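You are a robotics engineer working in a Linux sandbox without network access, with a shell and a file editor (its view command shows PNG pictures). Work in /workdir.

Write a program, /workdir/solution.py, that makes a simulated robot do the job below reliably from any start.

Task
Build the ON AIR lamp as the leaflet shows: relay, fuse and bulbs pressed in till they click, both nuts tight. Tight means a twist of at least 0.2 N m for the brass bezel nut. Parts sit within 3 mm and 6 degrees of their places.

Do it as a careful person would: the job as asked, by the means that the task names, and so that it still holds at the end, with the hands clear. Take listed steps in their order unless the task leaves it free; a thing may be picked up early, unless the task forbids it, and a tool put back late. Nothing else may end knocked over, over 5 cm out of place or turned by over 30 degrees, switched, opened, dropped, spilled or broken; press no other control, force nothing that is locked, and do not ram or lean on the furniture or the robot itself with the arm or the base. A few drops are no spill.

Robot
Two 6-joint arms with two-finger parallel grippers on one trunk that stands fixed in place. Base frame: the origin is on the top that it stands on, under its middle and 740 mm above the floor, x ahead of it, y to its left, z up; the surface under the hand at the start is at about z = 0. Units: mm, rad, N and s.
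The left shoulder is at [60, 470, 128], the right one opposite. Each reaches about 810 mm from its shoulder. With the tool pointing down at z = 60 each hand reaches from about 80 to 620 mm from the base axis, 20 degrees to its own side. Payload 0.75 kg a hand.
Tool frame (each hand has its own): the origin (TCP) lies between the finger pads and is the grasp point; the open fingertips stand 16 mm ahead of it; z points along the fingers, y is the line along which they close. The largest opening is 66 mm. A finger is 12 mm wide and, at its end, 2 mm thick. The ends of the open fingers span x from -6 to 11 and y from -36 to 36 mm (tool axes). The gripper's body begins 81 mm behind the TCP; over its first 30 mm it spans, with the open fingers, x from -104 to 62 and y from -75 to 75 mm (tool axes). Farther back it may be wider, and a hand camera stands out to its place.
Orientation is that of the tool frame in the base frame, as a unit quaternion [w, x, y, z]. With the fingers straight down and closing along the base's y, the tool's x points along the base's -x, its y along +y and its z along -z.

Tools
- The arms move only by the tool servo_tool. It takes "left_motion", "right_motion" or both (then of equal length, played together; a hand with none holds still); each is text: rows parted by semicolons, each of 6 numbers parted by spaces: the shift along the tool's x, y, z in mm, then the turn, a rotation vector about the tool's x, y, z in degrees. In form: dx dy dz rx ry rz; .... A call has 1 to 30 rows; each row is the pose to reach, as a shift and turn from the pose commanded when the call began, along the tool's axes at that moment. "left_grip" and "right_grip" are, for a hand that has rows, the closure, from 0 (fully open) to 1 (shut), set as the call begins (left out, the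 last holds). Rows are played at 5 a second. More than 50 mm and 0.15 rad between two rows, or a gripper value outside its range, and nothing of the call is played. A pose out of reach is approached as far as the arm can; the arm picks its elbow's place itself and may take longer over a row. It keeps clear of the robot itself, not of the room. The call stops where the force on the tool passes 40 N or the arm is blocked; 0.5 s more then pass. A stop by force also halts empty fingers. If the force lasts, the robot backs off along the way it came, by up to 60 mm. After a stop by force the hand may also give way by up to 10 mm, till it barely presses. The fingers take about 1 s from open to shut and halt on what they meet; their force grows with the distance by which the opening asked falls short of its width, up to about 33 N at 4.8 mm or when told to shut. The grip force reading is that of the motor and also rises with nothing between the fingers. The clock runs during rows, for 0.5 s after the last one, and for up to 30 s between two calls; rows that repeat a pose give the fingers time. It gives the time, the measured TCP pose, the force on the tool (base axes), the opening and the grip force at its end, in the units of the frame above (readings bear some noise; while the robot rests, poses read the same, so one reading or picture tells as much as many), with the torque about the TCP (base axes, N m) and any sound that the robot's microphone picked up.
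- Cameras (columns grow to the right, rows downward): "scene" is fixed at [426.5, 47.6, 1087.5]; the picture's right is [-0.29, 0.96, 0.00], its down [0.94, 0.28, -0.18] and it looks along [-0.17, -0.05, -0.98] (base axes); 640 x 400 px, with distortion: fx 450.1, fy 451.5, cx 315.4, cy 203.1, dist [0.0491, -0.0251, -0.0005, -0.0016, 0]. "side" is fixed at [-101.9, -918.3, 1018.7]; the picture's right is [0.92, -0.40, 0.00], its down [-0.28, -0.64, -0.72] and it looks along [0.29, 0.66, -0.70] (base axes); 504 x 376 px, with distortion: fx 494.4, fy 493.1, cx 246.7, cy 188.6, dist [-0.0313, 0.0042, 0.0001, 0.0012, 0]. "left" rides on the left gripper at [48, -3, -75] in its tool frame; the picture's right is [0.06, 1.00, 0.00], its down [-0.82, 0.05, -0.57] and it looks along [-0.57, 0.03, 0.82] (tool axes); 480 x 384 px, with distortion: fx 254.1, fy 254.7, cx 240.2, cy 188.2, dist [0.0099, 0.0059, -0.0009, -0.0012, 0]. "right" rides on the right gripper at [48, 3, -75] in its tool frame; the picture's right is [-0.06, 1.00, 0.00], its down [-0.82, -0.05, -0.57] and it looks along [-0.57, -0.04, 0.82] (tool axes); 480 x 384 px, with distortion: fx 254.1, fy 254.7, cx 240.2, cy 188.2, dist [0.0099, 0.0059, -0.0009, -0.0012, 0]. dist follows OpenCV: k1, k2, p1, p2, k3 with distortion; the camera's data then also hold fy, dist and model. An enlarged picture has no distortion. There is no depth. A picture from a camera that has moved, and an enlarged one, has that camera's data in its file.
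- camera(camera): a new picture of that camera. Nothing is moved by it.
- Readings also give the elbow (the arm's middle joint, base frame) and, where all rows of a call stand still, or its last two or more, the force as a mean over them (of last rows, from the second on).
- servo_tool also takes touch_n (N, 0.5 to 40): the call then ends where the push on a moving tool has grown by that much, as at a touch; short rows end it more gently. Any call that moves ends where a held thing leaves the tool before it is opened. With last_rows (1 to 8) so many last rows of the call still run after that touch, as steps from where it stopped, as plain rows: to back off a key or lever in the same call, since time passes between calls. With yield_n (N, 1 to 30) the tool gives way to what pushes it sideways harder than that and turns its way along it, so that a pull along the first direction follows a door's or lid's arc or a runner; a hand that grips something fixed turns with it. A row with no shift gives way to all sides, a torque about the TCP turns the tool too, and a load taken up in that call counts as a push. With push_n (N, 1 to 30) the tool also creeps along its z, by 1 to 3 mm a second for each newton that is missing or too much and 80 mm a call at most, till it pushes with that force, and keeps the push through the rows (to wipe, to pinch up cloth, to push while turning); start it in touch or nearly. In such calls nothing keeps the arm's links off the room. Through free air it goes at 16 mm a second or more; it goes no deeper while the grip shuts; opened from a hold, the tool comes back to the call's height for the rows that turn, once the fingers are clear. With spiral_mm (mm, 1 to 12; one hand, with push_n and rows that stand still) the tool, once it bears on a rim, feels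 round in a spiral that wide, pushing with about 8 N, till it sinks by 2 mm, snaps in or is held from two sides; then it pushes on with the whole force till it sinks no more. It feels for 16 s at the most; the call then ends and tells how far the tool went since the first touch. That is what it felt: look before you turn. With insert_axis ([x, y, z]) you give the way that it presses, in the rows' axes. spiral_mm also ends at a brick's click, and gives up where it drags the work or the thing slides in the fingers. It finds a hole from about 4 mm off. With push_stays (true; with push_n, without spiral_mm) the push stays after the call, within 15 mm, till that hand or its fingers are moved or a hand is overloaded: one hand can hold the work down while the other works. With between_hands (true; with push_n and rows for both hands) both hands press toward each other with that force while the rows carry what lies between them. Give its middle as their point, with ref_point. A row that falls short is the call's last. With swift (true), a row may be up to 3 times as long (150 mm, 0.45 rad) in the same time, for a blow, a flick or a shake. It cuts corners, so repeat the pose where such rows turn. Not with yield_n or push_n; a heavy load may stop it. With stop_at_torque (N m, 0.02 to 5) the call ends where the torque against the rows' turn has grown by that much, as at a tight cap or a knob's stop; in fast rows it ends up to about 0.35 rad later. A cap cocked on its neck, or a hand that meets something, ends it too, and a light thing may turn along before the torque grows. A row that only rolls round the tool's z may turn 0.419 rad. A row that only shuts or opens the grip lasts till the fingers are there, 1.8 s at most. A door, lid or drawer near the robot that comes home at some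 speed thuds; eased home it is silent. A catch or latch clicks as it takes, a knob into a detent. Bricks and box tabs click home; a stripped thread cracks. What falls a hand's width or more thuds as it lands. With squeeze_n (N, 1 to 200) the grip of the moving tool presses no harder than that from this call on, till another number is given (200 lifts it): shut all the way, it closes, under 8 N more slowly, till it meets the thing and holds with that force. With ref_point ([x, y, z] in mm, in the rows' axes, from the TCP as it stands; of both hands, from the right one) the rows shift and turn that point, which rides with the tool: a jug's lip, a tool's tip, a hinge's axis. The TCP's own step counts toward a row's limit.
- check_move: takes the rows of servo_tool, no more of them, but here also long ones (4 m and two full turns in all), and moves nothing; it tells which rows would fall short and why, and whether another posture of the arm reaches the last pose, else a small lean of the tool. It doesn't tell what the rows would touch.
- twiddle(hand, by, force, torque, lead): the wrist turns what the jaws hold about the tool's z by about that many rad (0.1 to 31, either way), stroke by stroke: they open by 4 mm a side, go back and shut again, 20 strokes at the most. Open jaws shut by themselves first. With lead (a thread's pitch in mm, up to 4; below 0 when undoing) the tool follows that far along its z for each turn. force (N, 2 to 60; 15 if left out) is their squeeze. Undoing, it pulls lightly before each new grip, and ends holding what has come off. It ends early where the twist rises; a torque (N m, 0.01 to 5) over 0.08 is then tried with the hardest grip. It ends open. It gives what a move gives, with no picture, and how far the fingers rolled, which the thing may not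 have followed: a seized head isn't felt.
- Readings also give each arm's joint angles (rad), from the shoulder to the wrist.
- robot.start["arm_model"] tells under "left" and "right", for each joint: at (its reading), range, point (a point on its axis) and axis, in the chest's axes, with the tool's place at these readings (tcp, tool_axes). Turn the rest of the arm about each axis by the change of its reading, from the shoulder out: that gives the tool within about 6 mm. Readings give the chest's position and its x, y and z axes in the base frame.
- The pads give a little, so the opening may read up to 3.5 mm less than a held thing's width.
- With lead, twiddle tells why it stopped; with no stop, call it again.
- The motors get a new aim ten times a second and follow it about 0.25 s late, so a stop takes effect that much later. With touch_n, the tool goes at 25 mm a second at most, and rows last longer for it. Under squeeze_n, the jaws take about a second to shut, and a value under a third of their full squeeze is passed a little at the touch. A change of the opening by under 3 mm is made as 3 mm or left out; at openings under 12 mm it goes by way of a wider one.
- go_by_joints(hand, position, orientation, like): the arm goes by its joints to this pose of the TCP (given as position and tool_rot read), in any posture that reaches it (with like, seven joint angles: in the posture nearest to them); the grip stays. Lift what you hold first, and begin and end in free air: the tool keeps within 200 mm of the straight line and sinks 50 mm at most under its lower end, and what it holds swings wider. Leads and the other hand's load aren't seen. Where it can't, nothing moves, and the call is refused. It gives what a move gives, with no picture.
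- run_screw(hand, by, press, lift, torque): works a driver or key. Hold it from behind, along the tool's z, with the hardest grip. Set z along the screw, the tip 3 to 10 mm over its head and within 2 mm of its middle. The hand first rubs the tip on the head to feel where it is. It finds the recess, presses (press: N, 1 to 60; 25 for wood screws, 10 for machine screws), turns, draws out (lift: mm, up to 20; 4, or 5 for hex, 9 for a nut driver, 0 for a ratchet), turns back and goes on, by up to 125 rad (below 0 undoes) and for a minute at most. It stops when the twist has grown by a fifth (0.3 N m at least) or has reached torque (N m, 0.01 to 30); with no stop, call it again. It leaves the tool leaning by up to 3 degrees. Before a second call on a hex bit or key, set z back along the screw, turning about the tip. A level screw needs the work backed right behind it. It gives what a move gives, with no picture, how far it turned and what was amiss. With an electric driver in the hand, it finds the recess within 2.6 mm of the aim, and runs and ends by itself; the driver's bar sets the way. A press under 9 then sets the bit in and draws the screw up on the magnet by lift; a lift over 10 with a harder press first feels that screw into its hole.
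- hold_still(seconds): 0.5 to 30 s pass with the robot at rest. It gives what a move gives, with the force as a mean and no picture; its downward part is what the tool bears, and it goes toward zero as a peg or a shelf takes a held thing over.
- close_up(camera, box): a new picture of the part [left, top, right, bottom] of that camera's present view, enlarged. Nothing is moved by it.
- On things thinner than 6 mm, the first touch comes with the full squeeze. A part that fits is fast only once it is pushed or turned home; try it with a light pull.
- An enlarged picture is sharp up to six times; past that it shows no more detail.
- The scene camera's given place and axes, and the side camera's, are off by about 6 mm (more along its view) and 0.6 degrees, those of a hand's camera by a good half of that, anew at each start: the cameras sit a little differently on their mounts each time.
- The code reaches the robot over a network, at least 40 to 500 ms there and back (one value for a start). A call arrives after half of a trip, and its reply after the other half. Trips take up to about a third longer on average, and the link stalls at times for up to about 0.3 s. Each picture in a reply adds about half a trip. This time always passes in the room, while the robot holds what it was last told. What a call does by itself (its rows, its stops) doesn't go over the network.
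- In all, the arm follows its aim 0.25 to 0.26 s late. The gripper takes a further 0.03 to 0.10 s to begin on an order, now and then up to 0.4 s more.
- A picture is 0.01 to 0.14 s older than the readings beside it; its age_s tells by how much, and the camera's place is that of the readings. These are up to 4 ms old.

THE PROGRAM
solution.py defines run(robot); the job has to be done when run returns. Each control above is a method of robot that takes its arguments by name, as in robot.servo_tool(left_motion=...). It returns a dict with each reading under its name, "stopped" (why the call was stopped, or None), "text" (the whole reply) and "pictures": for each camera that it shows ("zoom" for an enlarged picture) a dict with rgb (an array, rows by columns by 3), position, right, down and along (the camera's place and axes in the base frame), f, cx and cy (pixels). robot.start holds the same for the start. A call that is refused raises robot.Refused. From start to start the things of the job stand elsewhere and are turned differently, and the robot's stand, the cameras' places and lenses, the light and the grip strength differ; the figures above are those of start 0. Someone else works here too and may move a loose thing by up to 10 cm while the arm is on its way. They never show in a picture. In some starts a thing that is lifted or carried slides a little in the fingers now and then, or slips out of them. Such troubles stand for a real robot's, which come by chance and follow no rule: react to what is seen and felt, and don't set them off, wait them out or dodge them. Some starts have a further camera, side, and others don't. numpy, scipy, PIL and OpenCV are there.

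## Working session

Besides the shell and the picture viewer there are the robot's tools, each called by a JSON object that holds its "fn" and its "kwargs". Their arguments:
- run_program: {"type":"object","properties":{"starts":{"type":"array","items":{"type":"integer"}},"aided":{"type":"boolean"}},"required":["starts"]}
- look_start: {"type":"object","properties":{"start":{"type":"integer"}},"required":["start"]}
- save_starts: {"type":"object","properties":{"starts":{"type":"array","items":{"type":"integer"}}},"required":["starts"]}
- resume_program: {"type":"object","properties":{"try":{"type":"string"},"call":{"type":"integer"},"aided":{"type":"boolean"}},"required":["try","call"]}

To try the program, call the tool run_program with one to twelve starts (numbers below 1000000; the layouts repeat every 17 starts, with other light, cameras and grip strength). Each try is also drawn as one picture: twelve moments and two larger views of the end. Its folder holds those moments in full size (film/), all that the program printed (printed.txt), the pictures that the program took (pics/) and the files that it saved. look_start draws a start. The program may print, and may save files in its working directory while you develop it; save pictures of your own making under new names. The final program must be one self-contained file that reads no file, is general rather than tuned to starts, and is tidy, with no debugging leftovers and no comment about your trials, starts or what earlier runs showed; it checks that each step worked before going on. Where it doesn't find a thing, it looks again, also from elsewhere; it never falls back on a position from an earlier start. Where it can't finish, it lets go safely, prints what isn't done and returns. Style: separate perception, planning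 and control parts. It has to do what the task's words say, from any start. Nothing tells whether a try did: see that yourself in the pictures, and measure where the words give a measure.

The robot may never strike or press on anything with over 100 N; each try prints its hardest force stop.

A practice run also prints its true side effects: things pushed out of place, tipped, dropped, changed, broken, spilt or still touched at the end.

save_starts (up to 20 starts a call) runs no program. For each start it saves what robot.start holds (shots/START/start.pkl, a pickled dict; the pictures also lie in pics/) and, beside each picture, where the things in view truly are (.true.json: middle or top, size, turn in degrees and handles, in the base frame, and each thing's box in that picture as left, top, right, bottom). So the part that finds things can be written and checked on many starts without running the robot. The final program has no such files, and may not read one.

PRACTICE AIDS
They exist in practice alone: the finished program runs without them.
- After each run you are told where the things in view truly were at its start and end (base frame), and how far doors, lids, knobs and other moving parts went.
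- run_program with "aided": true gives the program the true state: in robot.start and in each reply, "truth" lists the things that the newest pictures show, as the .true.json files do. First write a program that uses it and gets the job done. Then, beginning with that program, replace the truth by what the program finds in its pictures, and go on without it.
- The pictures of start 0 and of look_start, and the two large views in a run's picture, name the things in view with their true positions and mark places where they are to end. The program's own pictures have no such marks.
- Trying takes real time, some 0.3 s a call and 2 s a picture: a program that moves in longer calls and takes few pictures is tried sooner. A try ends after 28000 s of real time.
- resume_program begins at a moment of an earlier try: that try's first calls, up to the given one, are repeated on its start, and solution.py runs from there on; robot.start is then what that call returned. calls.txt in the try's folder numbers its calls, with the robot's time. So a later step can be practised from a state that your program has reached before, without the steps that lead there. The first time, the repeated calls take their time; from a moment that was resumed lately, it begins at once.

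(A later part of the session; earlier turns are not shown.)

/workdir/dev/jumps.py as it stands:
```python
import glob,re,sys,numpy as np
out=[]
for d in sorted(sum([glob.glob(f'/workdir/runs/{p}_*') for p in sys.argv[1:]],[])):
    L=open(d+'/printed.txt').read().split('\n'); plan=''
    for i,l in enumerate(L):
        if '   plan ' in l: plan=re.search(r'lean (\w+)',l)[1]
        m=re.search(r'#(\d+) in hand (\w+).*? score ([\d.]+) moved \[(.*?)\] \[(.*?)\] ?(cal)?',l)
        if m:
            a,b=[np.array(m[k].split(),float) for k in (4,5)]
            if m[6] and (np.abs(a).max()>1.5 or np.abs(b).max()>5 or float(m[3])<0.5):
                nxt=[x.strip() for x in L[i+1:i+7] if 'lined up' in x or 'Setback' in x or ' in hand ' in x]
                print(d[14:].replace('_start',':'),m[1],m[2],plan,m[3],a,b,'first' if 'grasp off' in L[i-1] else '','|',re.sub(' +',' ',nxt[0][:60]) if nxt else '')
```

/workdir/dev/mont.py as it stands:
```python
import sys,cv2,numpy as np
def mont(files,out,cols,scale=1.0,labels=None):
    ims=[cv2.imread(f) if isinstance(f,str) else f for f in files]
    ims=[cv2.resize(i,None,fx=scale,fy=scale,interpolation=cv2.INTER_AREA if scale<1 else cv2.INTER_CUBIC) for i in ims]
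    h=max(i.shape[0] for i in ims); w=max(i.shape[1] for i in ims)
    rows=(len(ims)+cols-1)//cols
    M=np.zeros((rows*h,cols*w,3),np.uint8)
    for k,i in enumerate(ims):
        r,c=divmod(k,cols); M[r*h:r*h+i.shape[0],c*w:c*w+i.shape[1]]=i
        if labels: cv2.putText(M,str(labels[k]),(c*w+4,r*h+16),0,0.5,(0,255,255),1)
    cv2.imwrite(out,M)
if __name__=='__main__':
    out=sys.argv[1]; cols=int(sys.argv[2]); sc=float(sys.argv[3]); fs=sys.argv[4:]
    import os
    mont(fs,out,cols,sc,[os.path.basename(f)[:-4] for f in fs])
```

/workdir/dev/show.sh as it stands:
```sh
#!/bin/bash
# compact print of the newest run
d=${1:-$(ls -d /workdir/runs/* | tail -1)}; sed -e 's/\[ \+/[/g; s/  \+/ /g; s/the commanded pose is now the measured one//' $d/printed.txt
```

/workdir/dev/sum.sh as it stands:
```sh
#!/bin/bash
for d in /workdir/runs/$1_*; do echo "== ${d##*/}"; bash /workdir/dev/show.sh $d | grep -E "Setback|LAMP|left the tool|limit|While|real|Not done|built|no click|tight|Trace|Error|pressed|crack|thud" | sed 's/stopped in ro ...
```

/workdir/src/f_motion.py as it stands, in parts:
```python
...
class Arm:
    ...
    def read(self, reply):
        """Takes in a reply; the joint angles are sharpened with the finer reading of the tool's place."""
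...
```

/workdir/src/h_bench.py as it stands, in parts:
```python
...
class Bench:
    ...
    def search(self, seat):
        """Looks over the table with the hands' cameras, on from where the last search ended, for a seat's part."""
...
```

```bash
cd /workdir; cat src/a_geom.py src/b_vision.py
```

```text
"""Builds the ON AIR lamp: relay and fuse, bulbs, grid, letter lenses, bezel, and the two nuts.

Perception fits the kit's shapes to the edges in the pictures, both to find the parts and to learn where
the soft arms truly are. Planning chooses holds and free ways. Control moves the arms and does the steps;
each step is checked by sight, sound or feel, and after a setback the bench is looked over anew.
"""
import contextlib
import functools
import itertools

import cv2
import numpy as np
from scipy.spatial import ConvexHull, QhullError
from scipy.spatial.transform import Rotation

# ======================================================================================
# Geometry: poses are 4 x 4 matrices, lengths in mm, angles in degrees unless noted.
# ======================================================================================

UP = np.array([0.0, 0.0, 1.0])


def unit(v):
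    return v / np.maximum(np.linalg.norm(v, axis=-1, keepdims=True), 1e-12)


def pose(position=(0, 0, 0), rotation=None):
    T = np.eye(4)
    T[:3, 3] = position
    if rotation is not None:
        T[:3, :3] = rotation
    return T


def shift(x=0.0, y=0.0, z=0.0):
    return pose((x, y, z))


def turn(x=0.0, y=0.0, z=0.0):
    """The pose that turns by a rotation vector."""
    return pose(rotation=Rotation.from_rotvec([x, y, z], degrees=True).as_matrix())


def from_vector(v):
    """Three shifts and a rotation vector as a pose."""
    return shift(*v[:3]) @ turn(*v[3:6])


def to_vector(T):
    return np.r_[T[:3, 3], Rotation.from_matrix(T[:3, :3]).as_rotvec(degrees=True)]


def inverse(T):
    return pose(-T[:3, :3].T @ T[:3, 3], T[:3, :3].T)


def apply(T, points):
    return np.asarray(points, float) @ T[:3, :3].T + T[:3, 3]


def moved(T, v):
    """T shifted and turned about its own origin by a six-vector in the outer axes."""
    return pose(T[:3, 3] + v[:3], turn(*v[3:6])[:3, :3] @ T[:3, :3])


def difference(goal, T):
    """The six-vector with which moved() takes T to goal."""
    return np.r_[goal[:3, 3] - T[:3, 3], to_vector(goal @ inverse(T))[3:]]


def frame(position, z_axis, y_hint):
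    """The pose with this z axis whose y axis is nearest to the hint."""
    z = unit(np.asarray(z_axis, float))
    x = unit(np.cross(y_hint, z))
    return pose(position, np.stack([x, np.cross(z, x), z], 1))


def angle_between(a, b):
    return float(np.degrees(np.arccos(np.clip(unit(a) @ unit(b), -1, 1))))


def heading(v):
    return float(np.degrees(np.arctan2(v[1], v[0])))


def level(T):
    """A pose without its height and its tilt."""
    return shift(*T[:2, 3]) @ turn(z=heading(T[:3, 0]))


def ring(radius, z, centre=(0, 0), sides=24):
    a = np.arange(sides) * 2 * np.pi / sides
    return np.stack([centre[0] + radius * np.cos(a), centre[1] + radius * np.sin(a), np.full(sides, z)], 1)


def rectangle(half_x, half_y, z, centre=(0, 0)):
    return np.array([[centre[0] + i * half_x, centre[1] + j * half_y, z]
                     for i, j in ((1, 1), (-1, 1), (-1, -1), (1, -1))], float)


SHARP, SMOOTH, INNER = 0, 1, 2  # An edge shows always, only on the outline, or only within it.


class Shape:
    """A rigid thing as convex solids and the edges that a camera can see on them."""

    def __init__(self):
        self.corners, self.planes, self._edges = [], [], []

    def solid(self, corners):
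        corners = np.asarray(corners, float)
        self.corners.append(corners)
        self.planes.append(np.unique(ConvexHull(corners).equations.round(6), axis=0))
        return self

    def edge(self, a, b, normal_1, normal_2, style=SHARP):
        """An edge between two faces."""
        self._edges.append(np.r_[a, b, normal_1, normal_2, style])
        return self

    def mark(self, outline, normal=UP):
        """A closed line on a face: the rim of a hole, or a print."""
        for a, b in zip(outline, np.roll(outline, -1, 0)):
            self.edge(a, b, normal, normal)
        return self

    def stack(self, outlines, upright=SHARP, ends=SHARP):
        """A convex solid through level outlines, listed from the bottom up."""
        self.solid(np.vstack(outlines))
        following = [np.roll(o, -1, 0) for o in outlines]
        sides = [unit(np.cross(following[k] - outlines[k], outlines[k + 1] - outlines[k]))
                 for k in range(len(outlines) - 1)]
        faces = [np.tile(-UP, (len(outlines[0]), 1))] + sides + [np.tile(UP, (len(outlines[0]), 1))]
        for k, outline in enumerate(outlines):
            for i, corner in enumerate(outline):
                self.edge(corner, following[k][i], faces[k][i], faces[k + 1][i], SMOOTH if 0 < k < len(sides) else ends)
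                if k < len(sides):
                    self.edge(corner, outlines[k + 1][i], sides[k][i - 1], sides[k][i], upright)
        return self

    def rounded(self, half_x, half_y, z0, z1, radius):
        """A box with rounded edges."""
        def outline(z, r):
            corners = rectangle(half_x - radius, half_y - radius, z)
            return np.vstack([corner + np.roll(ring(r, 0, sides=8), -2 * k, 0)[:3] for k, corner in enumerate(corners)])
        steps = ((0, 0.05), (0.3, 0.7), (1, 1))
        self.stack([outline(z0 + radius * rise, radius * share) for rise, share in steps]
                   + [outline(z1 - radius * rise, radius * share) for rise, share in steps[::-1]], SMOOTH, SMOOTH)
        inset = 0.28 * radius
        for edge in Shape().box(half_x - inset, half_y - inset, z0 + inset, z1 - inset).edges:
            step = radius * unit(edge[3:6] - edge[:3])
            self.edge(edge[:3] + step, edge[3:6] - step, edge[6:9], edge[9:12], INNER)
        return self

    def box(self, half_x, half_y, z0, z1, centre=(0, 0)):
        return self.stack([rectangle(half_x, half_y, z, centre) for z in (z0, z1)])

    def lathe(self, profile, centre=(0, 0), sides=24):
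        """A solid of revolution through (radius, z) pairs."""
        return self.stack([ring(r, z, centre, sides) for r, z in profile], SMOOTH)

    def block(self, xs, ys, zs):
        """A solid without visible edges, between these bounds."""
        return self.solid(list(itertools.product(xs, ys, zs)))

    def edges(self):
        return np.array(self._edges)

    def cloud(self):
        """Points along the creases of the solids, for collision tests."""
        points = []
        for corners in self.corners:
            hull = ConvexHull(corners)
            points.append(corners[hull.vertices])
            for face, others in enumerate(hull.neighbors):
                for k, other in enumerate(others):
                    if face < other and hull.equations[face, :3] @ hull.equations[other, :3] < 0.9:
                        a, b = corners[np.delete(hull.simplices[face], k)]
                        count = int(min(np.linalg.norm(b - a) / 3, 10 + np.linalg.norm(b - a) / 12))
                        points.append(np.linspace(a, b, count + 2)[1:-1])
        return np.vstack(points)

    def hides(self, eye, points):
        """Which points lie behind this shape, seen from the eye (all in its own frame)."""
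        hidden = np.zeros(len(points), bool)
        rays = points - eye
        end = 1 - 0.4 / np.maximum(np.linalg.norm(rays, axis=1), 1e-6)
        for planes in self.planes:
            start = planes[:, :3] @ eye + planes[:, 3] + 0.03
            slope = rays @ planes[:, :3].T
            slope[np.abs(slope) < 1e-9] = 1e-9
            t = -start / slope
            enter = np.where(slope < 0, t, 0).max(1)
            hidden |= enter < np.minimum(np.where(slope > 0, t, 1).min(1), end)
        return hidden

    def clearance(self, points):
        """Lower bound of each point's distance from this shape; negative inside."""
        return np.min([(points @ p[:, :3].T + p[:, 3]).max(1) for p in self.planes], axis=0)


# ======================================================================================
# Perception, part 1: cameras and the fitting of shapes to the edges in their pictures.
# ======================================================================================

EDGE_FAINT, EDGE_STRONG = 0.12, 0.5


class View:
    """One picture with its lens and the camera's pose."""

    def __init__(self, picture, T=None):
        raw = picture["rgb"]
        self.rgb = np.where(raw > 250, raw, np.minimum(raw * picture.get("gains", 1.0), 255)).astype(np.uint8)
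        self.focal = np.array([picture["f"], picture.get("fy", picture["f"])], float)
        self.centre = np.array([picture["cx"], picture["cy"]], float)
        self.dist = np.array(picture.get("dist", np.zeros(5)), float)
        axes = np.stack([picture["right"], picture["down"], picture["along"]], 1)
        self.given = pose(picture["position"], Rotation.from_matrix(axes).as_matrix())
        self.T = self.given if T is None else T
        self.size = np.array(self.rgb.shape[1::-1])
        self.tone = cv2.GaussianBlur(np.sqrt(raw.astype(np.float32) + 4), (0, 0), 0.7)
        self.level, self.screens, self._maps = float(np.median(self.rgb[..., 1])), [], {}

    def pixels(self, local):
        """Pixels of points given in the camera's own frame."""
        x, y = (local[:, :2] / np.maximum(local[:, 2:], 1.0)).T
        k1, k2, p1, p2, k3 = self.dist
        r2 = x * x + y * y
        near = np.minimum(r2, 2.5)
        gain = 1 + near * (k1 + near * (k2 + near * k3))
        return self.centre + self.focal * np.stack([x * gain + 2 * p1 * x * y + p2 * (r2 + 2 * x * x),
                                                    y * gain + p1 * (r2 + 2 * y * y) + 2 * p2 * x * y], 1)

    def project(self, points):
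        return self.pixels(apply(inverse(self.T), np.atleast_2d(points)))

    def contains(self, pixels, margin=0.0):
        return ((pixels >= margin) & (pixels <= self.size - 1 - margin)).all(-1)

    def rays(self, pixels):
        K = np.array([[self.focal[0], 0, self.centre[0]], [0, self.focal[1], self.centre[1]], [0, 0, 1]])
        flat = cv2.undistortPoints(np.asarray(pixels, float).reshape(-1, 1, 2), K, self.dist).reshape(-1, 2)
        return unit(np.c_[flat, np.ones(len(flat))] @ self.T[:3, :3].T)

    def on_level(self, pixels, z):
        """The points at height z that these pixels show."""
        rays = self.rays(pixels)
        return self.T[:3, 3] + rays * ((z - self.T[2, 3]) / rays[:, 2])[:, None]

    def sample(self, pixels, image=None):
        image = self.tone if image is None else image
        pixels = np.asarray(pixels, np.float32)
        grid = pixels.reshape(-1, pixels.shape[-2], 2)
        values = cv2.remap(image, grid[..., 0], grid[..., 1], cv2.INTER_LINEAR, borderMode=cv2.BORDER_REPLICATE)
        return values.reshape(pixels.shape[:-1] + image.shape[2:])

    def edge_maps(self, blur):
        """Edge strength for each of eight edge directions."""
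        blur = round(2 * blur) / 2
        if blur not in self._maps:
            gx, gy = (cv2.Sobel(self.tone, cv2.CV_32F, *d, ksize=3) / 8 for d in ((1, 0), (0, 1)))
            xx, xy, yy = (gx * gx).sum(2), (gx * gy).sum(2), (gy * gy).sum(2)
            total = np.sqrt(xx + yy) + 1e-6
            strength = np.clip((total - EDGE_FAINT) / EDGE_STRONG, 0, 1)
            shares = [(c * c * xx + 2 * c * s * xy + s * s * yy) / total ** 2
                      for c, s, _ in ring(1, 0, sides=16)[:8]]
            self._maps[blur] = np.array([cv2.GaussianBlur((strength * (share ** 4 - 0.15)).astype(np.float32),
                                                          (0, 0), max(blur, 0.5)) for share in shares])
        return self._maps[blur]


def white_balance(picture):
    """Gains for a camera's three colours, taken from the mat: the greenest thing on the table before the robot."""
    view = View(picture)
    pixels = view.project(np.array([(x, y, MAT_TOP) for x in range(150, 551, 8) for y in range(-450, 451, 8)]))
    pixels = pixels[view.contains(pixels)]
    if len(pixels) < 100:
        return np.ones(3)
    logs = np.log(view.sample(pixels[None], cv2.blur(view.rgb, (5, 5)))[0] + 3.0)
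    tints = (logs - logs[:, 1:2])[logs[:, 1] >= np.quantile(logs[:, 1], 0.3)]
    return MAT_COLOUR / np.exp(np.median(tints[tints.sum(1) <= np.quantile(tints.sum(1), 0.25)], 0))


class Trace:
    """Points along the edges of a shape that one view should show."""

    def __init__(self, view, shape, relative, screens=(), spacing=4.0):
        """relative is the shape's pose in the camera's frame; screens are (shape, pose) pairs in that frame."""
        edges, eye = shape.edges, inverse(relative)[:3, 3]
        sight = unit(eye - (edges[:, :3] + edges[:, 3:6]) / 2)
        front_1, front_2 = (sight * edges[:, 6:9]).sum(1), (sight * edges[:, 9:12]).sum(1)
        outline = front_1 * front_2 < 0
        index = np.flatnonzero(np.choose(edges[:, 12].astype(int), [np.maximum(front_1, front_2) > 0.05, outline,
                                                                    np.minimum(front_1, front_2) > 0.15]))
        a, b = (apply(relative, edges[index, k:k + 3]) for k in (0, 3))
        length = np.linalg.norm(view.pixels(a) - view.pixels(b), axis=1) / spacing
        count = np.minimum(length + (index * 0.618) % 1, 150).astype(int)
        self.index = np.repeat(index, count)
        self.share = np.concatenate([(np.arange(n) + 0.5) / n for n in count] + [np.zeros(0)])[:, None]
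        self.view, self.points = view, self.points_on(shape)
        local = apply(relative, self.points)
        keep = (local[:, 2] > 20) & view.contains(view.pixels(local), 3)
        keep[keep] = ~shape.hides(eye, self.points[keep])
        for screen, T in screens:
            to_screen = inverse(T)
            keep[keep] = ~screen.hides(to_screen[:3, 3], apply(to_screen, local[keep]))
        self.index, self.share, self.points = self.index[keep], self.share[keep], self.points[keep]
        self.pixels = view.pixels(local[keep])
        ahead = self.points + 0.2 * unit(edges[self.index, 3:6] - edges[self.index, :3])
        self.along = unit(view.pixels(apply(relative, ahead)) - self.pixels)
        self.normal = self.along[:, ::-1] * [1, -1]

    def __len__(self):
        return len(self.points)

    def points_on(self, shape):
        edges = shape.edges[self.index]
        return edges[:, :3] + self.share * (edges[:, 3:6] - edges[:, :3])

    def measure(self, reach):
        """For each point, the offset in pixels to the likeliest picture edge, and that edge's weight."""
        step = 0.5 if reach < 8 else 1.0
        offsets = np.arange(-reach - 2 * step, reach + 2.5 * step, step)
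        line = self.pixels[:, None] + offsets[None, :, None] * self.normal[:, None]
        profile = sum(self.view.sample(line + s * self.along[:, None]) for s in (-1.5, 0, 1.5)) / 3
        slope = np.linalg.norm(profile[:, 2:] - profile[:, :-2], axis=2) / (2 * step)
        before, middle, after = slope[:, :-2], slope[:, 1:-1], slope[:, 2:]
        offsets = offsets[2:-2]
        peak = (middle >= before) & (middle > after)
        merit = peak * middle / (middle + EDGE_STRONG) * np.exp(-0.5 * (offsets / (0.7 * reach)) ** 2)
        rows, best = np.arange(len(self)), merit.argmax(1)
        before, middle, after = before[rows, best], middle[rows, best], after[rows, best]
        fine = 0.5 * (before - after) / np.minimum(before - 2 * middle + after, -1e-6)
        weight = peak[rows, best] * np.clip((middle - EDGE_FAINT) / EDGE_STRONG, 0, 1)
        return offsets[best] + step * np.clip(fine, -0.5, 0.5), weight


def best_slide(traces, maps, reach, stride):
    """The slide in pixels that lays the traces best on the picture's edges, and its score."""
    pixels = np.round(np.vstack([t.pixels for t in traces])).astype(int)
    normal = np.vstack([t.normal for t in traces])
    bins = np.round(np.arctan2(normal[:, 1], normal[:, 0]) / (np.pi / 8)).astype(int) % 8
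    reach = int(np.ceil(reach / stride)) * stride
    if not len(pixels):
        return np.zeros(2), 0.0
    low, high = pixels.min(0) - reach, pixels.max(0) + reach + 1
    size, inner = np.array(maps.shape[:0:-1]), np.maximum(low, 0)
    padded = np.pad(maps[:, inner[1]:high[1], inner[0]:high[0]],
                    [(0, 0)] + [(inner[k] - low[k], max(high[k] - size[k], 0)) for k in (1, 0)])
    score = np.zeros((2 * reach // stride + 1,) * 2, np.float32)
    for (u, v), k in zip(pixels - pixels.min(0), bins):
        score += padded[k, v:v + 2 * reach + 1:stride, u:u + 2 * reach + 1:stride]
    row, column = np.unravel_index(score.argmax(), score.shape)
    return np.array([column, row]) * stride - reach, float(score.max()) / len(pixels)


class Fit:
    """The result of fit_edges: the unknowns, their covariance and how well the edges agree."""

    def __init__(self, x, covariance, support, count):
        self.x, self.covariance, self.support, self.count = x, covariance, support, count


def fit_edges(layout, spread, reaches, start=None, spacing=4.0):
    """Finds the unknowns x that lay shapes on picture edges.

    layout(x) lists (view, shape, its pose in that camera, screens); x is expected at 0 +- spread.
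    reaches are the search widths in pixels, from the first round to the last.
    """
    spread = np.asarray(spread, float)
    x = np.zeros(len(spread)) if start is None else np.array(start, float)
    prior = np.diag(spread ** -2.0)
    normal_matrix, support, count = prior, 0.0, 0
    for reach in reaches:
        entries = layout(x)
        traces = [Trace(*entry, spacing=spacing) for entry in entries]
        used = [k for k, trace in enumerate(traces) if len(trace)]
        count = sum(len(trace) for trace in traces)
        if count < 12:
            return Fit(x, np.diag(spread ** 2), 0.0, count)
        offset, weight = (np.concatenate(part) for part in zip(*(traces[k].measure(reach) for k in used)))
        columns = []
        for nudge in np.eye(len(x)) * 0.01:
            nudged = layout(x + nudge)
            columns.append(np.concatenate([
                ((traces[k].view.pixels(apply(nudged[k][2], traces[k].points_on(nudged[k][1])))
                  - traces[k].pixels) * traces[k].normal).sum(1) for k in used]) / 0.01)
        J, step = np.stack(columns, 1), np.zeros(len(x))
        for scale in (0.6, 0.4, 0.25, 0.25):
            width = max(scale * reach, 0.6)
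            trust = weight / (1 + ((offset - J @ step) / width) ** 2) ** 2 / (3 * width) ** 2
            normal_matrix = J.T @ (J * trust[:, None]) + prior
            step = np.linalg.solve(normal_matrix, J.T @ (trust * offset) - prior @ x)
        x = x + step
        support = float(np.mean((weight > 0.15) & (np.abs(offset - J @ step) < max(0.55 * reach, 1.2))))
    return Fit(x, np.linalg.inv(normal_matrix), support, count)
```

```bash
cd /workdir; python dev/jumps.py 046 | cut -c1-190; echo; bash dev/sum.sh 046
```

```text
046:2010 3 relay 180A 0.76 [ 0.3  0.  -1.9] [-0.2  0.6  0.3] first | #4 in hand relay score 0.76 moved [-0. -0.1 1.8] [-0.1 -4.1 
046:2010 4 relay 180A 0.76 [-0.  -0.1  1.8] [-0.1 -4.1 -0.1]  | #7 in hand relay score 0.99 moved [-0.4 -0.1 0.1] [ 0. -0.9 
046:2010 69 lens 25B 0.55 [0.  0.2 3.5] [ 0.7 -1.4  0.2] first | #70 in hand lens I score 0.83 moved [ 0.1 -0.2 0.1] [-0.3 3.
046:2017 23 bulb 180A 0.47 [ 0.6 -0.   0.6] [ 0.  -0.3 -0.1] first | #24 in hand bulb score 0.70 moved [-0. -0. -0.] [ 0. -0. -0.
046:2017 46 bulb 45A 0.55 [ 1.8  0.1 -2.8] [ 0.1 -1.2  0.1] first | #47 in hand bulb score 0.82 moved [0.1 0. 0.1] [0. 0.1 0. ] 
046:2017 100 nut 35B 0.67 [-1.7  0.  -1.3] [-0.2 -0.3  0.1] first | #101 in hand nut score 0.91 moved [0.1 0.1 0. ] [-0. 0.7 0.
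046:2018 43 bulb 45A 0.52 [ 2.6  0.2 -4.9] [-0.   0.7 -0. ]  | lined up 0.29 6 sunk 1.12 [-0.19 0.08] [-0.5 -1.3 1.5]
046:2018 93 nut 50B 0.62 [-0.7  0.1 -1.6] [-0.4 -0.6  0.5] first | #94 in hand nut score 0.96 moved [ 0. 0. -0.1] [-0. 0.5 0.
046:2019 8 fuse 45A 0.46 [ 1.   0.1 -0.2] [ 0.2 -0.3  0.2] first | #9 in hand fuse score 0.72 moved [ 0.1 0. -0.1] [0. 0.1 0. ]
046:2019 33 bulb 45A 0.60 [ 2.5 -0.2 -2.4] [-0.1 20.6  0. ]  | lined up 0.26 1 sunk -3.25 [ 0.52 -0.89] [-2.1 5. 10.1]
046:2019 80 lens 25A 0.75 [-1.8  0.1  3.8] [0.3 2.5 0.1] first | #81 in hand lens I score 0.98 moved [ 0.1 -0.2 -0.4] [-0.3 0
046:2019 123 nut 0B 0.73 [-1.7 -0.1 -0.3] [ 0.1 -0.3  0. ] first | #124 in hand nut score 0.86 moved [ 0. 0. -0.] [-0. -0.1 0. 
046:2020 14 bulb 65B 0.40 [ 2.  -0.1  1.6] [ 0.   1.7 -0.1]  | Setback: the bulb is not in the fingers as it was taken.
046:2020 29 bulb 65B 0.66 [ 1.8  0.4 -3.1] [-0.4  3.1  0.8]  | lined up 0.35 1 sunk 2.84 [-0.45 0.19] [ 1.6 -1. 3.2]
046:2020 42 bulb 45A 0.60 [ 1.8  0.  -0.7] [0.  1.5 0. ] first | #43 in hand bulb score 0.40 moved [-0.2 -0. -0.2] [-0. -0.3 
046:2020 43 bulb 45A 0.40 [-0.2 -0.  -0.2] [-0.  -0.3 -0. ]  | lined up 0.36 1 sunk -2.28 [0.88 1.73] [-1.3 -8. 10.5]
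046:2022 31 bulb 45A 0.53 [ 3.2 -0.2  0.3] [ 0.  18.7 -0. ]  | lined up 1.77 12 sunk -3.7 [ 2.15 -0.8 ] [-1.5 3.8 9.3]
046:2022 40 bulb 45A 0.59 [ 3.2 -0.2 -0.8] [ 0.  18.9 -0. ]  | lined up 1.89 12 sunk -4.04 [ 2.05 -0.37] [-3.7 10.4 7.6]
046:2022 48 bulb 180A 0.74 [-0.3 -0.8 -2.1] [-0.2  0.   0.1] first | #49 in hand bulb score 0.87 moved [0.5 0.1 0.5] [ 0.1 -0. -0
046:2022 75 bulb 45A 0.61 [ 2.8 -0.2 -1.4] [-0.  16.2  0. ]  | lined up 0.44 5 sunk -3.64 [ 0.76 -0.84] [-1.4 8.6 6.5]
046:2022 84 bulb 45A 0.58 [ 1.9 -0.3 -1.3] [-0.  16.8  0. ]  | lined up 0.23 4 sunk -2.72 [ 0.07 -0.38] [-2. 5. 8.5]

== 046_start2006
 [365 ]  5 (right hand): the force on the tool passed its limit at 41 N ;  
 [367 ]  5 (right hand): the force on the tool passed its limit at 52 N ;  
 pressed 12 [0.97 0.76 0.32] [0.1 0.4 10.3]
 pressed 18 [1.45 0.42 0.13] [-1.8 -2.9 16.5]
 pressed 24 [1.38 0.42 -0.96] [1.4 2.2 21.4]
 LAMP MOVED [-1.07 -2.68 0. 0. 0. 0.4 ]
 tight [0. 0.21 0.26 0.28 0.36] [0.21 0.21 0.29 0.35]
 tight [0. -0.02 -0. 0.18 0.25 0.25 0.26 0.26 0.26 0.28 0.31 0.36] [0. 0. 0.12 0.24 0.23 0.21 0.22 0.25 0.27 0.28 0.32]
The lamp is built.
real 2772 cpu 151
== 046_start2007
S: the relay is not where it was seen.
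 tight [0. 0.22 0.38] [0.24 0.33]
 tight [0. 0.29 0.34] [0.28 0.29]
The lamp is built.
real 2698 cpu 137
== 046_start2008
 tight [0. 0.37] [0.38]
 tight [0. 0.28 0.28 0.32] [0.29 0.28 0.33]
The lamp is built.
real 2647 cpu 141
== 046_start2010
 LAMP MOVED [-1.33 0.24 0. 0. 0. 0.48]
 tight [0. 0.23 0.19 0.3 0.31 0.32] [0.27 0.2 0.32 0.25 0.32]
 LAMP MOVED [-1.26 -0.42 0. 0. 0. -0.46]
 tight [0. 0.3 0.26 0.3 0.35] [0.24 0.27 0.31 0.35]
The lamp is built.
real 3232 cpu 161
== 046_start2012
 [1514 ]  2 (left hand): the force on the tool passed its limit at 40 N ;  
 tight [0. 0.16 0.29 0.27 0.36] [0.22 0.31 0.32 0.37]
 LAMP MOVED [-1.57 -0.86 0. 0. 0. -0.56]
 tight [0. 0.21 0.31 0.35] [0.2 0.32 0.36]
The lamp is built.
real 2871 cpu 140
== 046_start2016
S: the lens A has slipped out of the fingers.
S: the lens R is not where it was seen.
 [1630 ]  12 (left hand): the held thing left the tool;  
S: the arm was stopped:  12 (left hand): the held thing left the tool; .
S: the bezel is not where it was seen.
      5 S: the bezel cannot be looked at.
ck 824 Not done: bezel, nut, nut.
real 2095 cpu 138
== 046_start2017
 pressed 12 [0.6 0.17 -1.48] [1.5 1.5 14.3]
 pressed 18 [0.15 -0.46 -2.38] [-0.6 0. 17.9]
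 LAMP MOVED [-1.36 -3.06 0. 0. 0. 0.5 ]
 tight [0. 0.24 0.26 0.3 0.18 0.31 0.33] [0.21 0.27 0.25 0.14 0.35 0.33]
 tight [0. 0.27 0.33 0.29 0.37 0.37] [0.23 0.23 0.24 0.26 0.32]
The lamp is built.
real 3169 cpu 149
== 046_start2018
S: the bulb is not where it was seen.
 tight [0. 0.34] [0.31]
 tight [0. 0.26 0.26 0.34] [0.25 0.26 0.35]
The lamp is built.
real 2752 cpu 168
== 046_start2019
S: the bulb is not in its seat.
      2 S: there is no free way for the arm.
 LAMP MOVED [-1.3 -2.54 0. 0. 0. 0.48]
 LAMP MOVED [-1.51 1.3 0. 0. 0. 0.53]
 not tight [0. 0.24 0.24 0.24 0.29 0.26 0.29] [0.21 0.23 0.23 0.27 0.26 0.3 ]
 tight [0. 0.2 0.31 0.46] [0.2 0.32 0.42]
 [2001 ]  6 (right hand): the held thing left the tool;  
S: the arm was stopped:  6 (right hand): the held thing left the tool; .
 LAMP MOVED [-1.5 -0.44 0. 0. 0. -0.55]
 tight [0. 0.28 0.32] [0.3 0.3]
The lamp is built.
real 3274 cpu 202
== 046_start2020
S: the bulb is not in the fingers as it was taken.
 [1383 ] heard: thud |  6 (right hand): the held thing left the tool;  
S: the arm was stopped:  6 (right hand): the held thing left the tool; .
 tight [0. 0.24 0.37] [0.24 0.37]
 not tight [0. 0.14] [0.08]
 tight [0. 0.24 0.31 0.41] [0.18 0.26 0.33]
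The lamp is built.
real 3209 cpu 168
== 046_start2021
S: the bulb is not where it was seen.
 tight [0. 0.27 0.29 0.33] [0.21 0.33 0.36]
 not tight [0. 0.1] [0.03]
 tight [0. 0.4] [0.32]
The lamp is built.
real 2838 cpu 159
== 046_start2022
 cal 0.4/0.17(0.98,218)S: the bulb has been moved.
      4 S: the bulb cannot be put down as it is held.
 tight [0. 0.25 0.25 0.31 0.27 0.33] [0.26 0.24 0.28 0.3 0.36]
 tight [0. 0.31 0.35] [0.34 0.35]
The lamp is built.
real 4105 cpu 223
```

```bash
cd /workdir; python dev/mont.py /tmp/m.png 4 0.8 runs/046_start2022/fit031a.jpg runs/046_start2022/fit040a.jpg runs/046_start2022/fit075a.jpg runs/046_start2019/fit033a.jpg runs/046_start2018/fit043a.jpg runs/046_start2020/fit014a.jpg runs/046_start2020/fit029a.jpg runs/046_start2020/fit043a.jpg; ls runs/*/fit*.pkl | wc -l
```

```text
658
```

View /tmp/m.png

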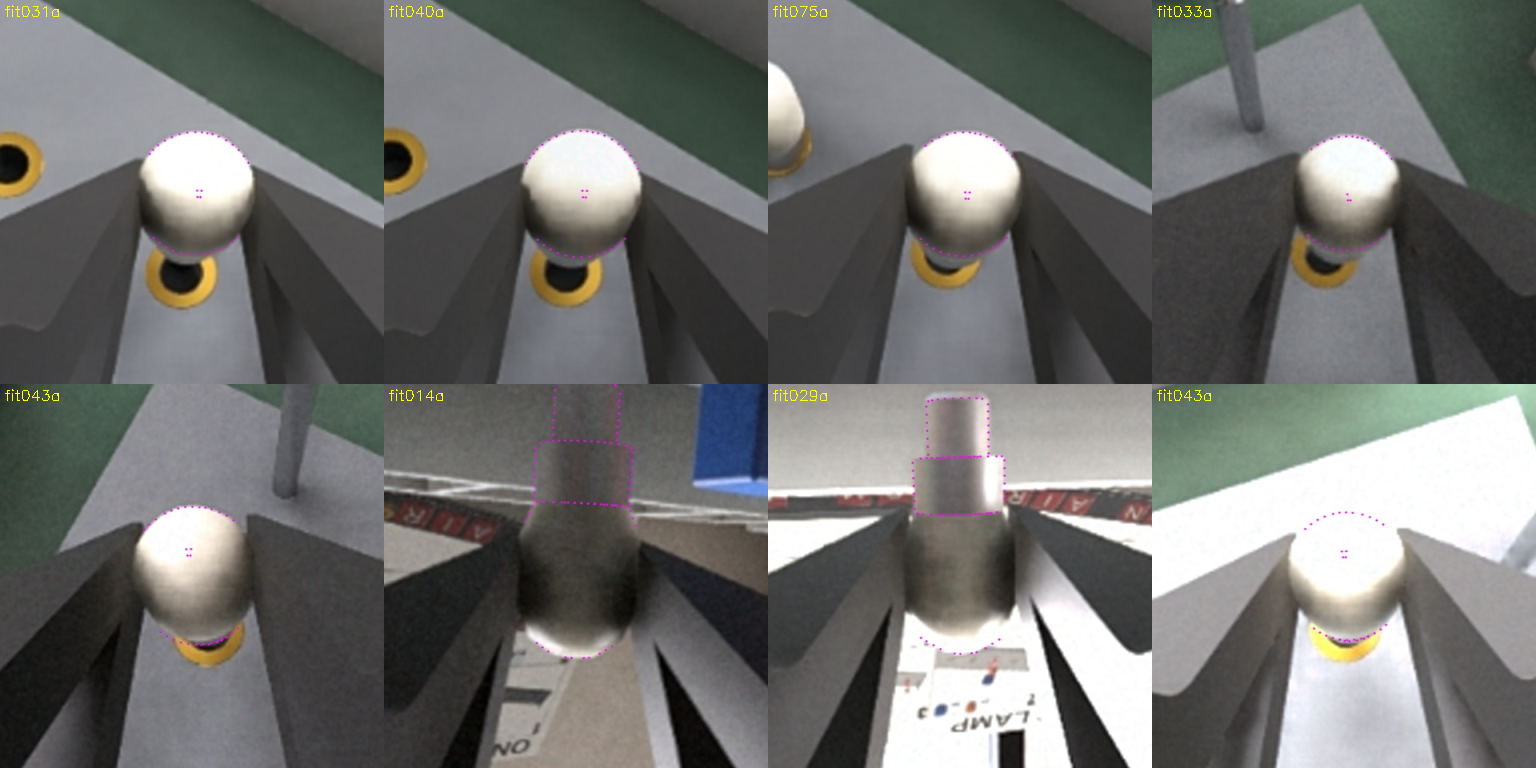

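```bash
cd /workdir; python dev/jumps.py 028 029 030 031 032 033 034 035 036 037 038 039 040 041 042 044 045 046 | awk '{print}' | python -c "
import sys,re,numpy as np
for l in sys.stdin:
    m=re.findall(r'\[(.*?)\]',l); b=np.array(m[1].split(),float)
    if abs(b).max()>6: print(l.rstrip()[:200])
"; ls dev
```

```text
032:15 20 bulb 45A 0.57 [ 2.3  0.1 -0.5] [-0.  18.1  0. ]  | lined up 0.3 6 sunk -2.73 [0.93 1.09] [-1. -3. 5.3]
034:65 37 bulb 35A 0.62 [0.9 0.2 0.7] [ 0.1 20.6  0.1] first | #38 in hand bulb score 0.76 moved [-0. 0.1 -0. ] [-0. 0. -0
040:1041 101 nut 50B 0.52 [-1.5 -0.1  0.6] [-0. 25.  0.]  | Setback: the arm fell short of its way.
046:2019 33 bulb 45A 0.60 [ 2.5 -0.2 -2.4] [-0.1 20.6  0. ]  | lined up 0.26 1 sunk -3.25 [ 0.52 -0.89] [-2.1 5. 10.1]
046:2022 31 bulb 45A 0.53 [ 3.2 -0.2  0.3] [ 0.  18.7 -0. ]  | lined up 1.77 12 sunk -3.7 [ 2.15 -0.8 ] [-1.5 3.8 9.3]
046:2022 40 bulb 45A 0.59 [ 3.2 -0.2 -0.8] [ 0.  18.9 -0. ]  | lined up 1.89 12 sunk -4.04 [ 2.05 -0.37] [-3.7 10.4 7.6]
046:2022 75 bulb 45A 0.61 [ 2.8 -0.2 -1.4] [-0.  16.2  0. ]  | lined up 0.44 5 sunk -3.64 [ 0.76 -0.84] [-1.4 8.6 6.5]
046:2022 84 bulb 45A 0.58 [ 1.9 -0.3 -1.3] [-0.  16.8  0. ]  | lined up 0.23 4 sunk -2.72 [ 0.07 -0.38] [-2. 5. 8.5]
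__pycache__
ba1.py
ba2.py
build.py
cal1.py
core.py
det1.py
det2.py
det3.py
dims.pkl
dl.py
ed.py
exp.py
hand1.pkl
hand1.py
harness.py
holdstat.py
items_bulb.pkl
items_lens.pkl
job1.py
jumps.py
kin1.py
layouts.pkl
lensfit.py
lint.py
mont.py
off.py
pl.py
plan1.py
plot.py
rect.py
show.sh
sum.sh
surveys.pkl
sv.py
synth.py
t1.py
t2.py
t3.py
virt.py
```

```bash
cd /workdir; bash dev/show.sh runs/046_start2006 | grep -n -B14 -A14 "limit at 41" | cut -c1-170; echo ------; bash dev/show.sh runs/046_start2012 | grep -B10 -A8 "limit at 40" | cut -c1-170; echo; for d in runs/04[0-6]_*; do bash dev/show.sh $d | grep -A1 -E "^ push" ; done | grep -B1 "heard" | grep -E "^ push" | awk '{print $2, $5}' | tr -d ']' | sort -k2 -g | awk '{a[NR]=$2} END {print NR, a[1], a[2], a[3], a[int(NR*0.02)], a[int(NR*0.05)], a[int(NR*0.1)], a[int(NR/2)], a[NR]}'
```

```text
32- #9 inspect relay score 0.94 moved [0.1 0. 0.2] [0. 0.4 -0.5] cal 0.2/0.22(0.99,235)
33- height 0.21 
34-ck 146 SEAT fuse [-14. 24.] t=292
35- #10 examine fuse score 0.80 moved [-0.2 0.3 0.5] [-0.6 0.5 1.6] cal 0.6/0.11(0.96,264)
36- plan fuse: right lean 65B w14.1 gap 2.5 G[17.4 0. 22.2] cost 1.4+1.4+1.4 
37- #11 hover fuse score 0.71 moved [0. 0.1 -0. ] [-0.1 0. 0. ] cal 0.3/0.15(0.98,121)
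38- grasp off [0.18 -0.25 -0.64] closed 12.4 14.1
39- #12 in hand fuse score 0.95 moved [0.2 0. -0.1] [-0. 0.1 0. ] cal 0.2/0.08(0.97,135)
40- #13 in hand fuse score 0.82 moved [0. -0.1 -0. ] [-0. -0.1 0. ] cal 0.5/0.17(0.97,355)
41- seat [-0.01 0.23] 0.96 449
42- lined up 0.37 11 sunk 1.36 [0.7 0.43] [0.6 -4.2 6.3]
43- push 7 [-0.22 -0.13 5.19] [1.2 -0.2 7.8]
44- push 12 [-1.11 -0.41 1.49] [3. -1.5 14.3]
45- push 18 [-1.01 -0.24 -1.47] [-0.4 -2.7 23.5]
46: [365 servo_tool] stopped in row 5 (right hand): the force on the tool passed its limit at 41 N (the readings are from after the stop);  
47- resume True [0.07 0. 0.08]
48- push 24 [-0.88 -0.21 -1.32] [-1.5 -2.6 1.4]
49- [367 servo_tool] stopped in row 5 (right hand): the force on the tool passed its limit at 52 N (the readings are from after the stop);  
50- resume True [-0.05 0.04 0.02]
51- push 30 [-0.74 -0.29 -1.37] [-0.8 -2.2 0.8]
52- inserted [-0.74 -0.29 -1.37] 0.96 [-0.8 -2.2 0.8] True
53- #14 in hand fuse score 0.33 moved [-3.9 -0.2 0.5] [0.1 2.3 -0.1] 
54- seat [0.05 0.21] 0.99 280
55- #15 inspect fuse score 0.69 moved [0. -0.1 2. ] [0.2 -0.1 0. ] cal 0.6/0.09(1.00,255)
56- height 2.02 silent
57- pressed 12 [0.97 0.76 0.32] [0.1 0.4 10.3]
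58- pressed 18 [1.45 0.42 0.13] [-1.8 -2.9 16.5]
59- [397 servo_tool] heard: snap 
60- pressed 24 [1.38 0.42 -0.96] [1.4 2.2 21.4]
------
 #80 examine bezel score 0.95 moved [-0.3 -0. 2.3] [0.6 -1.1 0. ] cal 0.4/0.07(0.96,198)
 plan bezel: left lean 25B w58 gap 7 G[0.3 0. 20.8] cost 0.2+1.0+0.0 
 #81 hover bezel score 0.91 moved [0. -0. -0.] [-0. 0. 0.] cal 0.2/0.09(0.96,138)
 grasp off [0. 0.37 0.46] closed 57.8 58
 #82 in hand bezel score 0.89 moved [-0.2 -0. -0.2] [0.2 -0. -0.1] cal 0.0/0.03(0.94,16)
 #83 in hand bezel score 0.93 moved [0.4 0. -0.3] [0.2 -0. -0.1] cal 0.1/0.03(0.96,24)
 seat [0. 0.] 0.0 0
 lined up 1.04 12 sunk 6.33 [0.41 1. ] [-1.9 3.9 -0.1]
 inserted [0.44 -1.02 -0.22] 0.25 [-0.6 1.2 9.2] False
 #84 in hand bezel score 0.88 moved [-0.6 -0. 0.3] [-0.1 0.2 -0. ] 
 [1514 servo_tool] stopped in row 2 (left hand): the force on the tool passed its limit at 40 N (the readings are from after the stop);  
 resume True [0.07 0.03 -0.01]
 seat [0.38 -0.01] 0.97 140
 #85 inspect bezel score 0.99 moved [0.1 0.2 -0.6] [-0. -0.1 0.1] cal 0.5/0.07(0.91,192)
 height -0.39 
ck 731 SEAT nut [0. 158.] t=1522
 #86 examine nut score 0.84 moved [1. -1.4 -3.2] [-0.4 -0.3 0.2] cal 0.3/0.10(0.97,184)
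 plan nut: right lean 50A w25.2 gap 7 G[-4.5 0. 19. ] cost 0.1+1.4+0.5 
 #87 hover nut score 0.83 moved [-0.1 -0. 0.1] [0.1 -0.5 -0.1] cal 0.3/0.24(0.92,198)

168 0.1 0.34 0.44 0.44 0.77 0.91 1.35 5.43
```

```bash
cd /workdir; python - <<'E'
import glob,re
n=0;ev=[]
for d in sorted(glob.glob('runs/*')):
    try: t=open(d+'/printed.txt').read()
    except: continue
    if 'SEAT nut' in t or 'The lamp is built' in t or 'Not done' in t: n+=1
    seat=None;last=''
    for l in t.split('\n'):
        m=re.search(r'SEAT (\w+)',l)
        if m: seat=m[1]
        if re.search(r'#\d+ (\w+ ?\w*) ',l) : last=re.sub(' +',' ',l.strip())[:40]
        if 'grasp off' in l: last='grasped'
        if (l.startswith('Setback') and ('left the tool' in l or 'slipped' in l)):
            print(d[5:],seat,'|',last,'|',l[9:70], '| built' if 'lamp is built' in t else '| NOT')
print(n)
E
```

```text
030_start11 grid | grasped | the arm was stopped: stopped in row 6 (left hand): the held t | built
032_start5 nut | grasped | the nut has slipped out of the fingers. | NOT
033_start34 nut | #99 in hand nut score 1.00 moved [-0.2 0 | the arm was stopped: stopped in row 6 (right hand): the held  | built
033_start50 nut | grasped | the arm was stopped: stopped in row 6 (right hand): the held  | built
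033_start50 nut | grasped | the arm was stopped: stopped in row 6 (right hand): the held  | built
033_start50 nut | grasped | the arm was stopped: stopped in row 6 (right hand): the held  | built
034_start65 nut | grasped | the arm was stopped: stopped in row 6 (right hand): the held  | built
040_start70 bezel | grasped | the arm was stopped: stopped in row 6 (right hand): the held  | built
042_start1079 grid | grasped | the arm was stopped: stopped in row 6 (left hand): the held t | built
042_start1079 grid | grasped | the arm was stopped: stopped in row 6 (left hand): the held t | built
043_start108 None |  | the arm was stopped: stopped in row 6 (left hand): the held t | built
046_start2016 lens | grasped | the lens A has slipped out of the fingers. | NOT
046_start2016 bezel | #81 in hand bezel score 0.91 moved [ 0.6 | the arm was stopped: stopped in row 12 (left hand): the held  | NOT
046_start2019 nut | #120 in hand nut score 1.00 moved [-0.3  | the arm was stopped: stopped in row 6 (right hand): the held  | built
046_start2020 lens | #71 in hand lens O score 0.84 moved [-0. | the arm was stopped: stopped in row 6 (right hand): the held  | built
80
```

```bash
cd /workdir; ls runs/046_start2016 | head -40; ls runs/046_start2016/film; bash dev/show.sh runs/046_start2016 | tail -42 | cut -c1-200
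```

```text
calls.txt
ck0068.pkl
ck0118.pkl
ck0156.pkl
ck0205.pkl
ck0247.pkl
ck0289.pkl
ck0333.pkl
ck0371.pkl
ck0420.pkl
ck0445.pkl
ck0494.pkl
ck0533.pkl
ck0585.pkl
ck0661.pkl
ck0674.pkl
ck0730.pkl
ck0756.pkl
ck0777.pkl
ck0788.pkl
ck0797.pkl
ck0806.pkl
ck0815.pkl
ck0824.pkl
film
film.png
fit001.pkl
fit001a.jpg
fit001b.jpg
fit003.pkl
fit003a.jpg
fit059.pkl
fit059a.jpg
fit072.pkl
fit072a.jpg
fit072b.jpg
fit082.pkl
fit082a.jpg
fit082b.jpg
pics
00_0s.png
01_60s.png
02_133s.png
03_213s.png
04_337s.png
05_537s.png
06_869s.png
07_1038s.png
08_1282s.png
09_1559s.png
10_1711s.png
11_1745s.png
 #79 examine bezel score 0.98 moved [-0.5 -0.4 3.7] [-0.9 1. -0.1] cal 0.3/0.06(0.98,222)
 plan bezel: left lean 25B w58 gap 7 G[0.3 0. 20.8] cost 0.2+1.0+0.0 
 #80 hover bezel score 0.96 moved [0.1 -0. 0.1] [-0. -0.2 0. ] cal 0.1/0.08(0.99,144)
 grasp off [0.12 -0.36 0.34] closed 57.4 58
 #81 in hand bezel score 0.91 moved [0.6 -0. 1. ] [0.3 0. -0.1] cal 0.1/0.02(1.00,30)
 [1630 servo_tool] stopped in row 12 (left hand): the held thing left the tool;  
 resume True [0.01 -0.18 0.16]
Setback: the arm was stopped: stopped in row 12 (left hand): the held thing left the tool; .
ck 756 frame grid 0.84 [0.67 -0.91 1.37 0.08 0.02 0.3 ]
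 frame bezel 0.51 [-144.11 38.89 0.43 0.21 0.02 177.28]
 survey: be[59,39] nu[,,78,-291] nu[,117,-250]
SEAT bezel [0. 0.] t=1643
 #82 examine bezel score 0.45 moved [-2.1 0.5 -2.8] [-0.4 0.5 0.2] cal 0.2/0.07(0.83,59)
Setback: the bezel is not where it was seen.
ck 777 frame grid 0.84 [0.68 -0.9 1.36 0.09 0.01 0.3 ]
 frame bezel 0.56 [60.38 38.93 -0.22 0.13 -0.07 -176.86]
 survey: be[-3,,3] nu[,,78,-291] nu[,117,-250]
SEAT bezel [0. 0.] t=1701
Setback: the bezel cannot be looked at.
ck 788 frame grid 0.84 [0.67 -0.9 1.36 0.1 0.01 0.3 ]
 frame bezel 0.6 [-0.45 1.18 -0.54 -0.39 -0.28 -3.27]
 survey: be[-4,,4] nu[,,78,-291] nu[,117,-250]
SEAT bezel [0. 0.] t=1710
Setback: the bezel cannot be looked at.
ck 797 frame grid 0.84 [0.67 -0.9 1.35 0.09 0.01 0.3 ]
 frame bezel 0.83 [-0.89 0.32 -0.8 -0.05 -0.1 5.14]
 survey: be[-5,,4] nu[,,78,-291] nu[,117,-250]
SEAT bezel [0. 0.] t=1719
Setback: the bezel cannot be looked at.
ck 806 frame grid 0.84 [0.67 -0.91 1.36 0.08 0.01 0.3 ]
 frame bezel 0.85 [1.25 -1.47 -0.53 -0.21 0.03 -0.51]
 survey: be[-3,,3] nu[,,78,-291] nu[,117,-250]
SEAT bezel [0. 0.] t=1729
Setback: the bezel cannot be looked at.
ck 815 frame grid 0.84 [0.67 -0.9 1.36 0.09 0.01 0.3 ]
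 frame bezel 0.81 [0.38 0.06 -0.12 -0.05 0.01 -0.25]
 survey: be[-3,,3] nu[,,78,-291] nu[,117,-250]
SEAT bezel [0. 0.] t=1737
Setback: the bezel cannot be looked at.
ck 824 Not done: bezel, nut, nut.
real 2095 cpu 138
 
```

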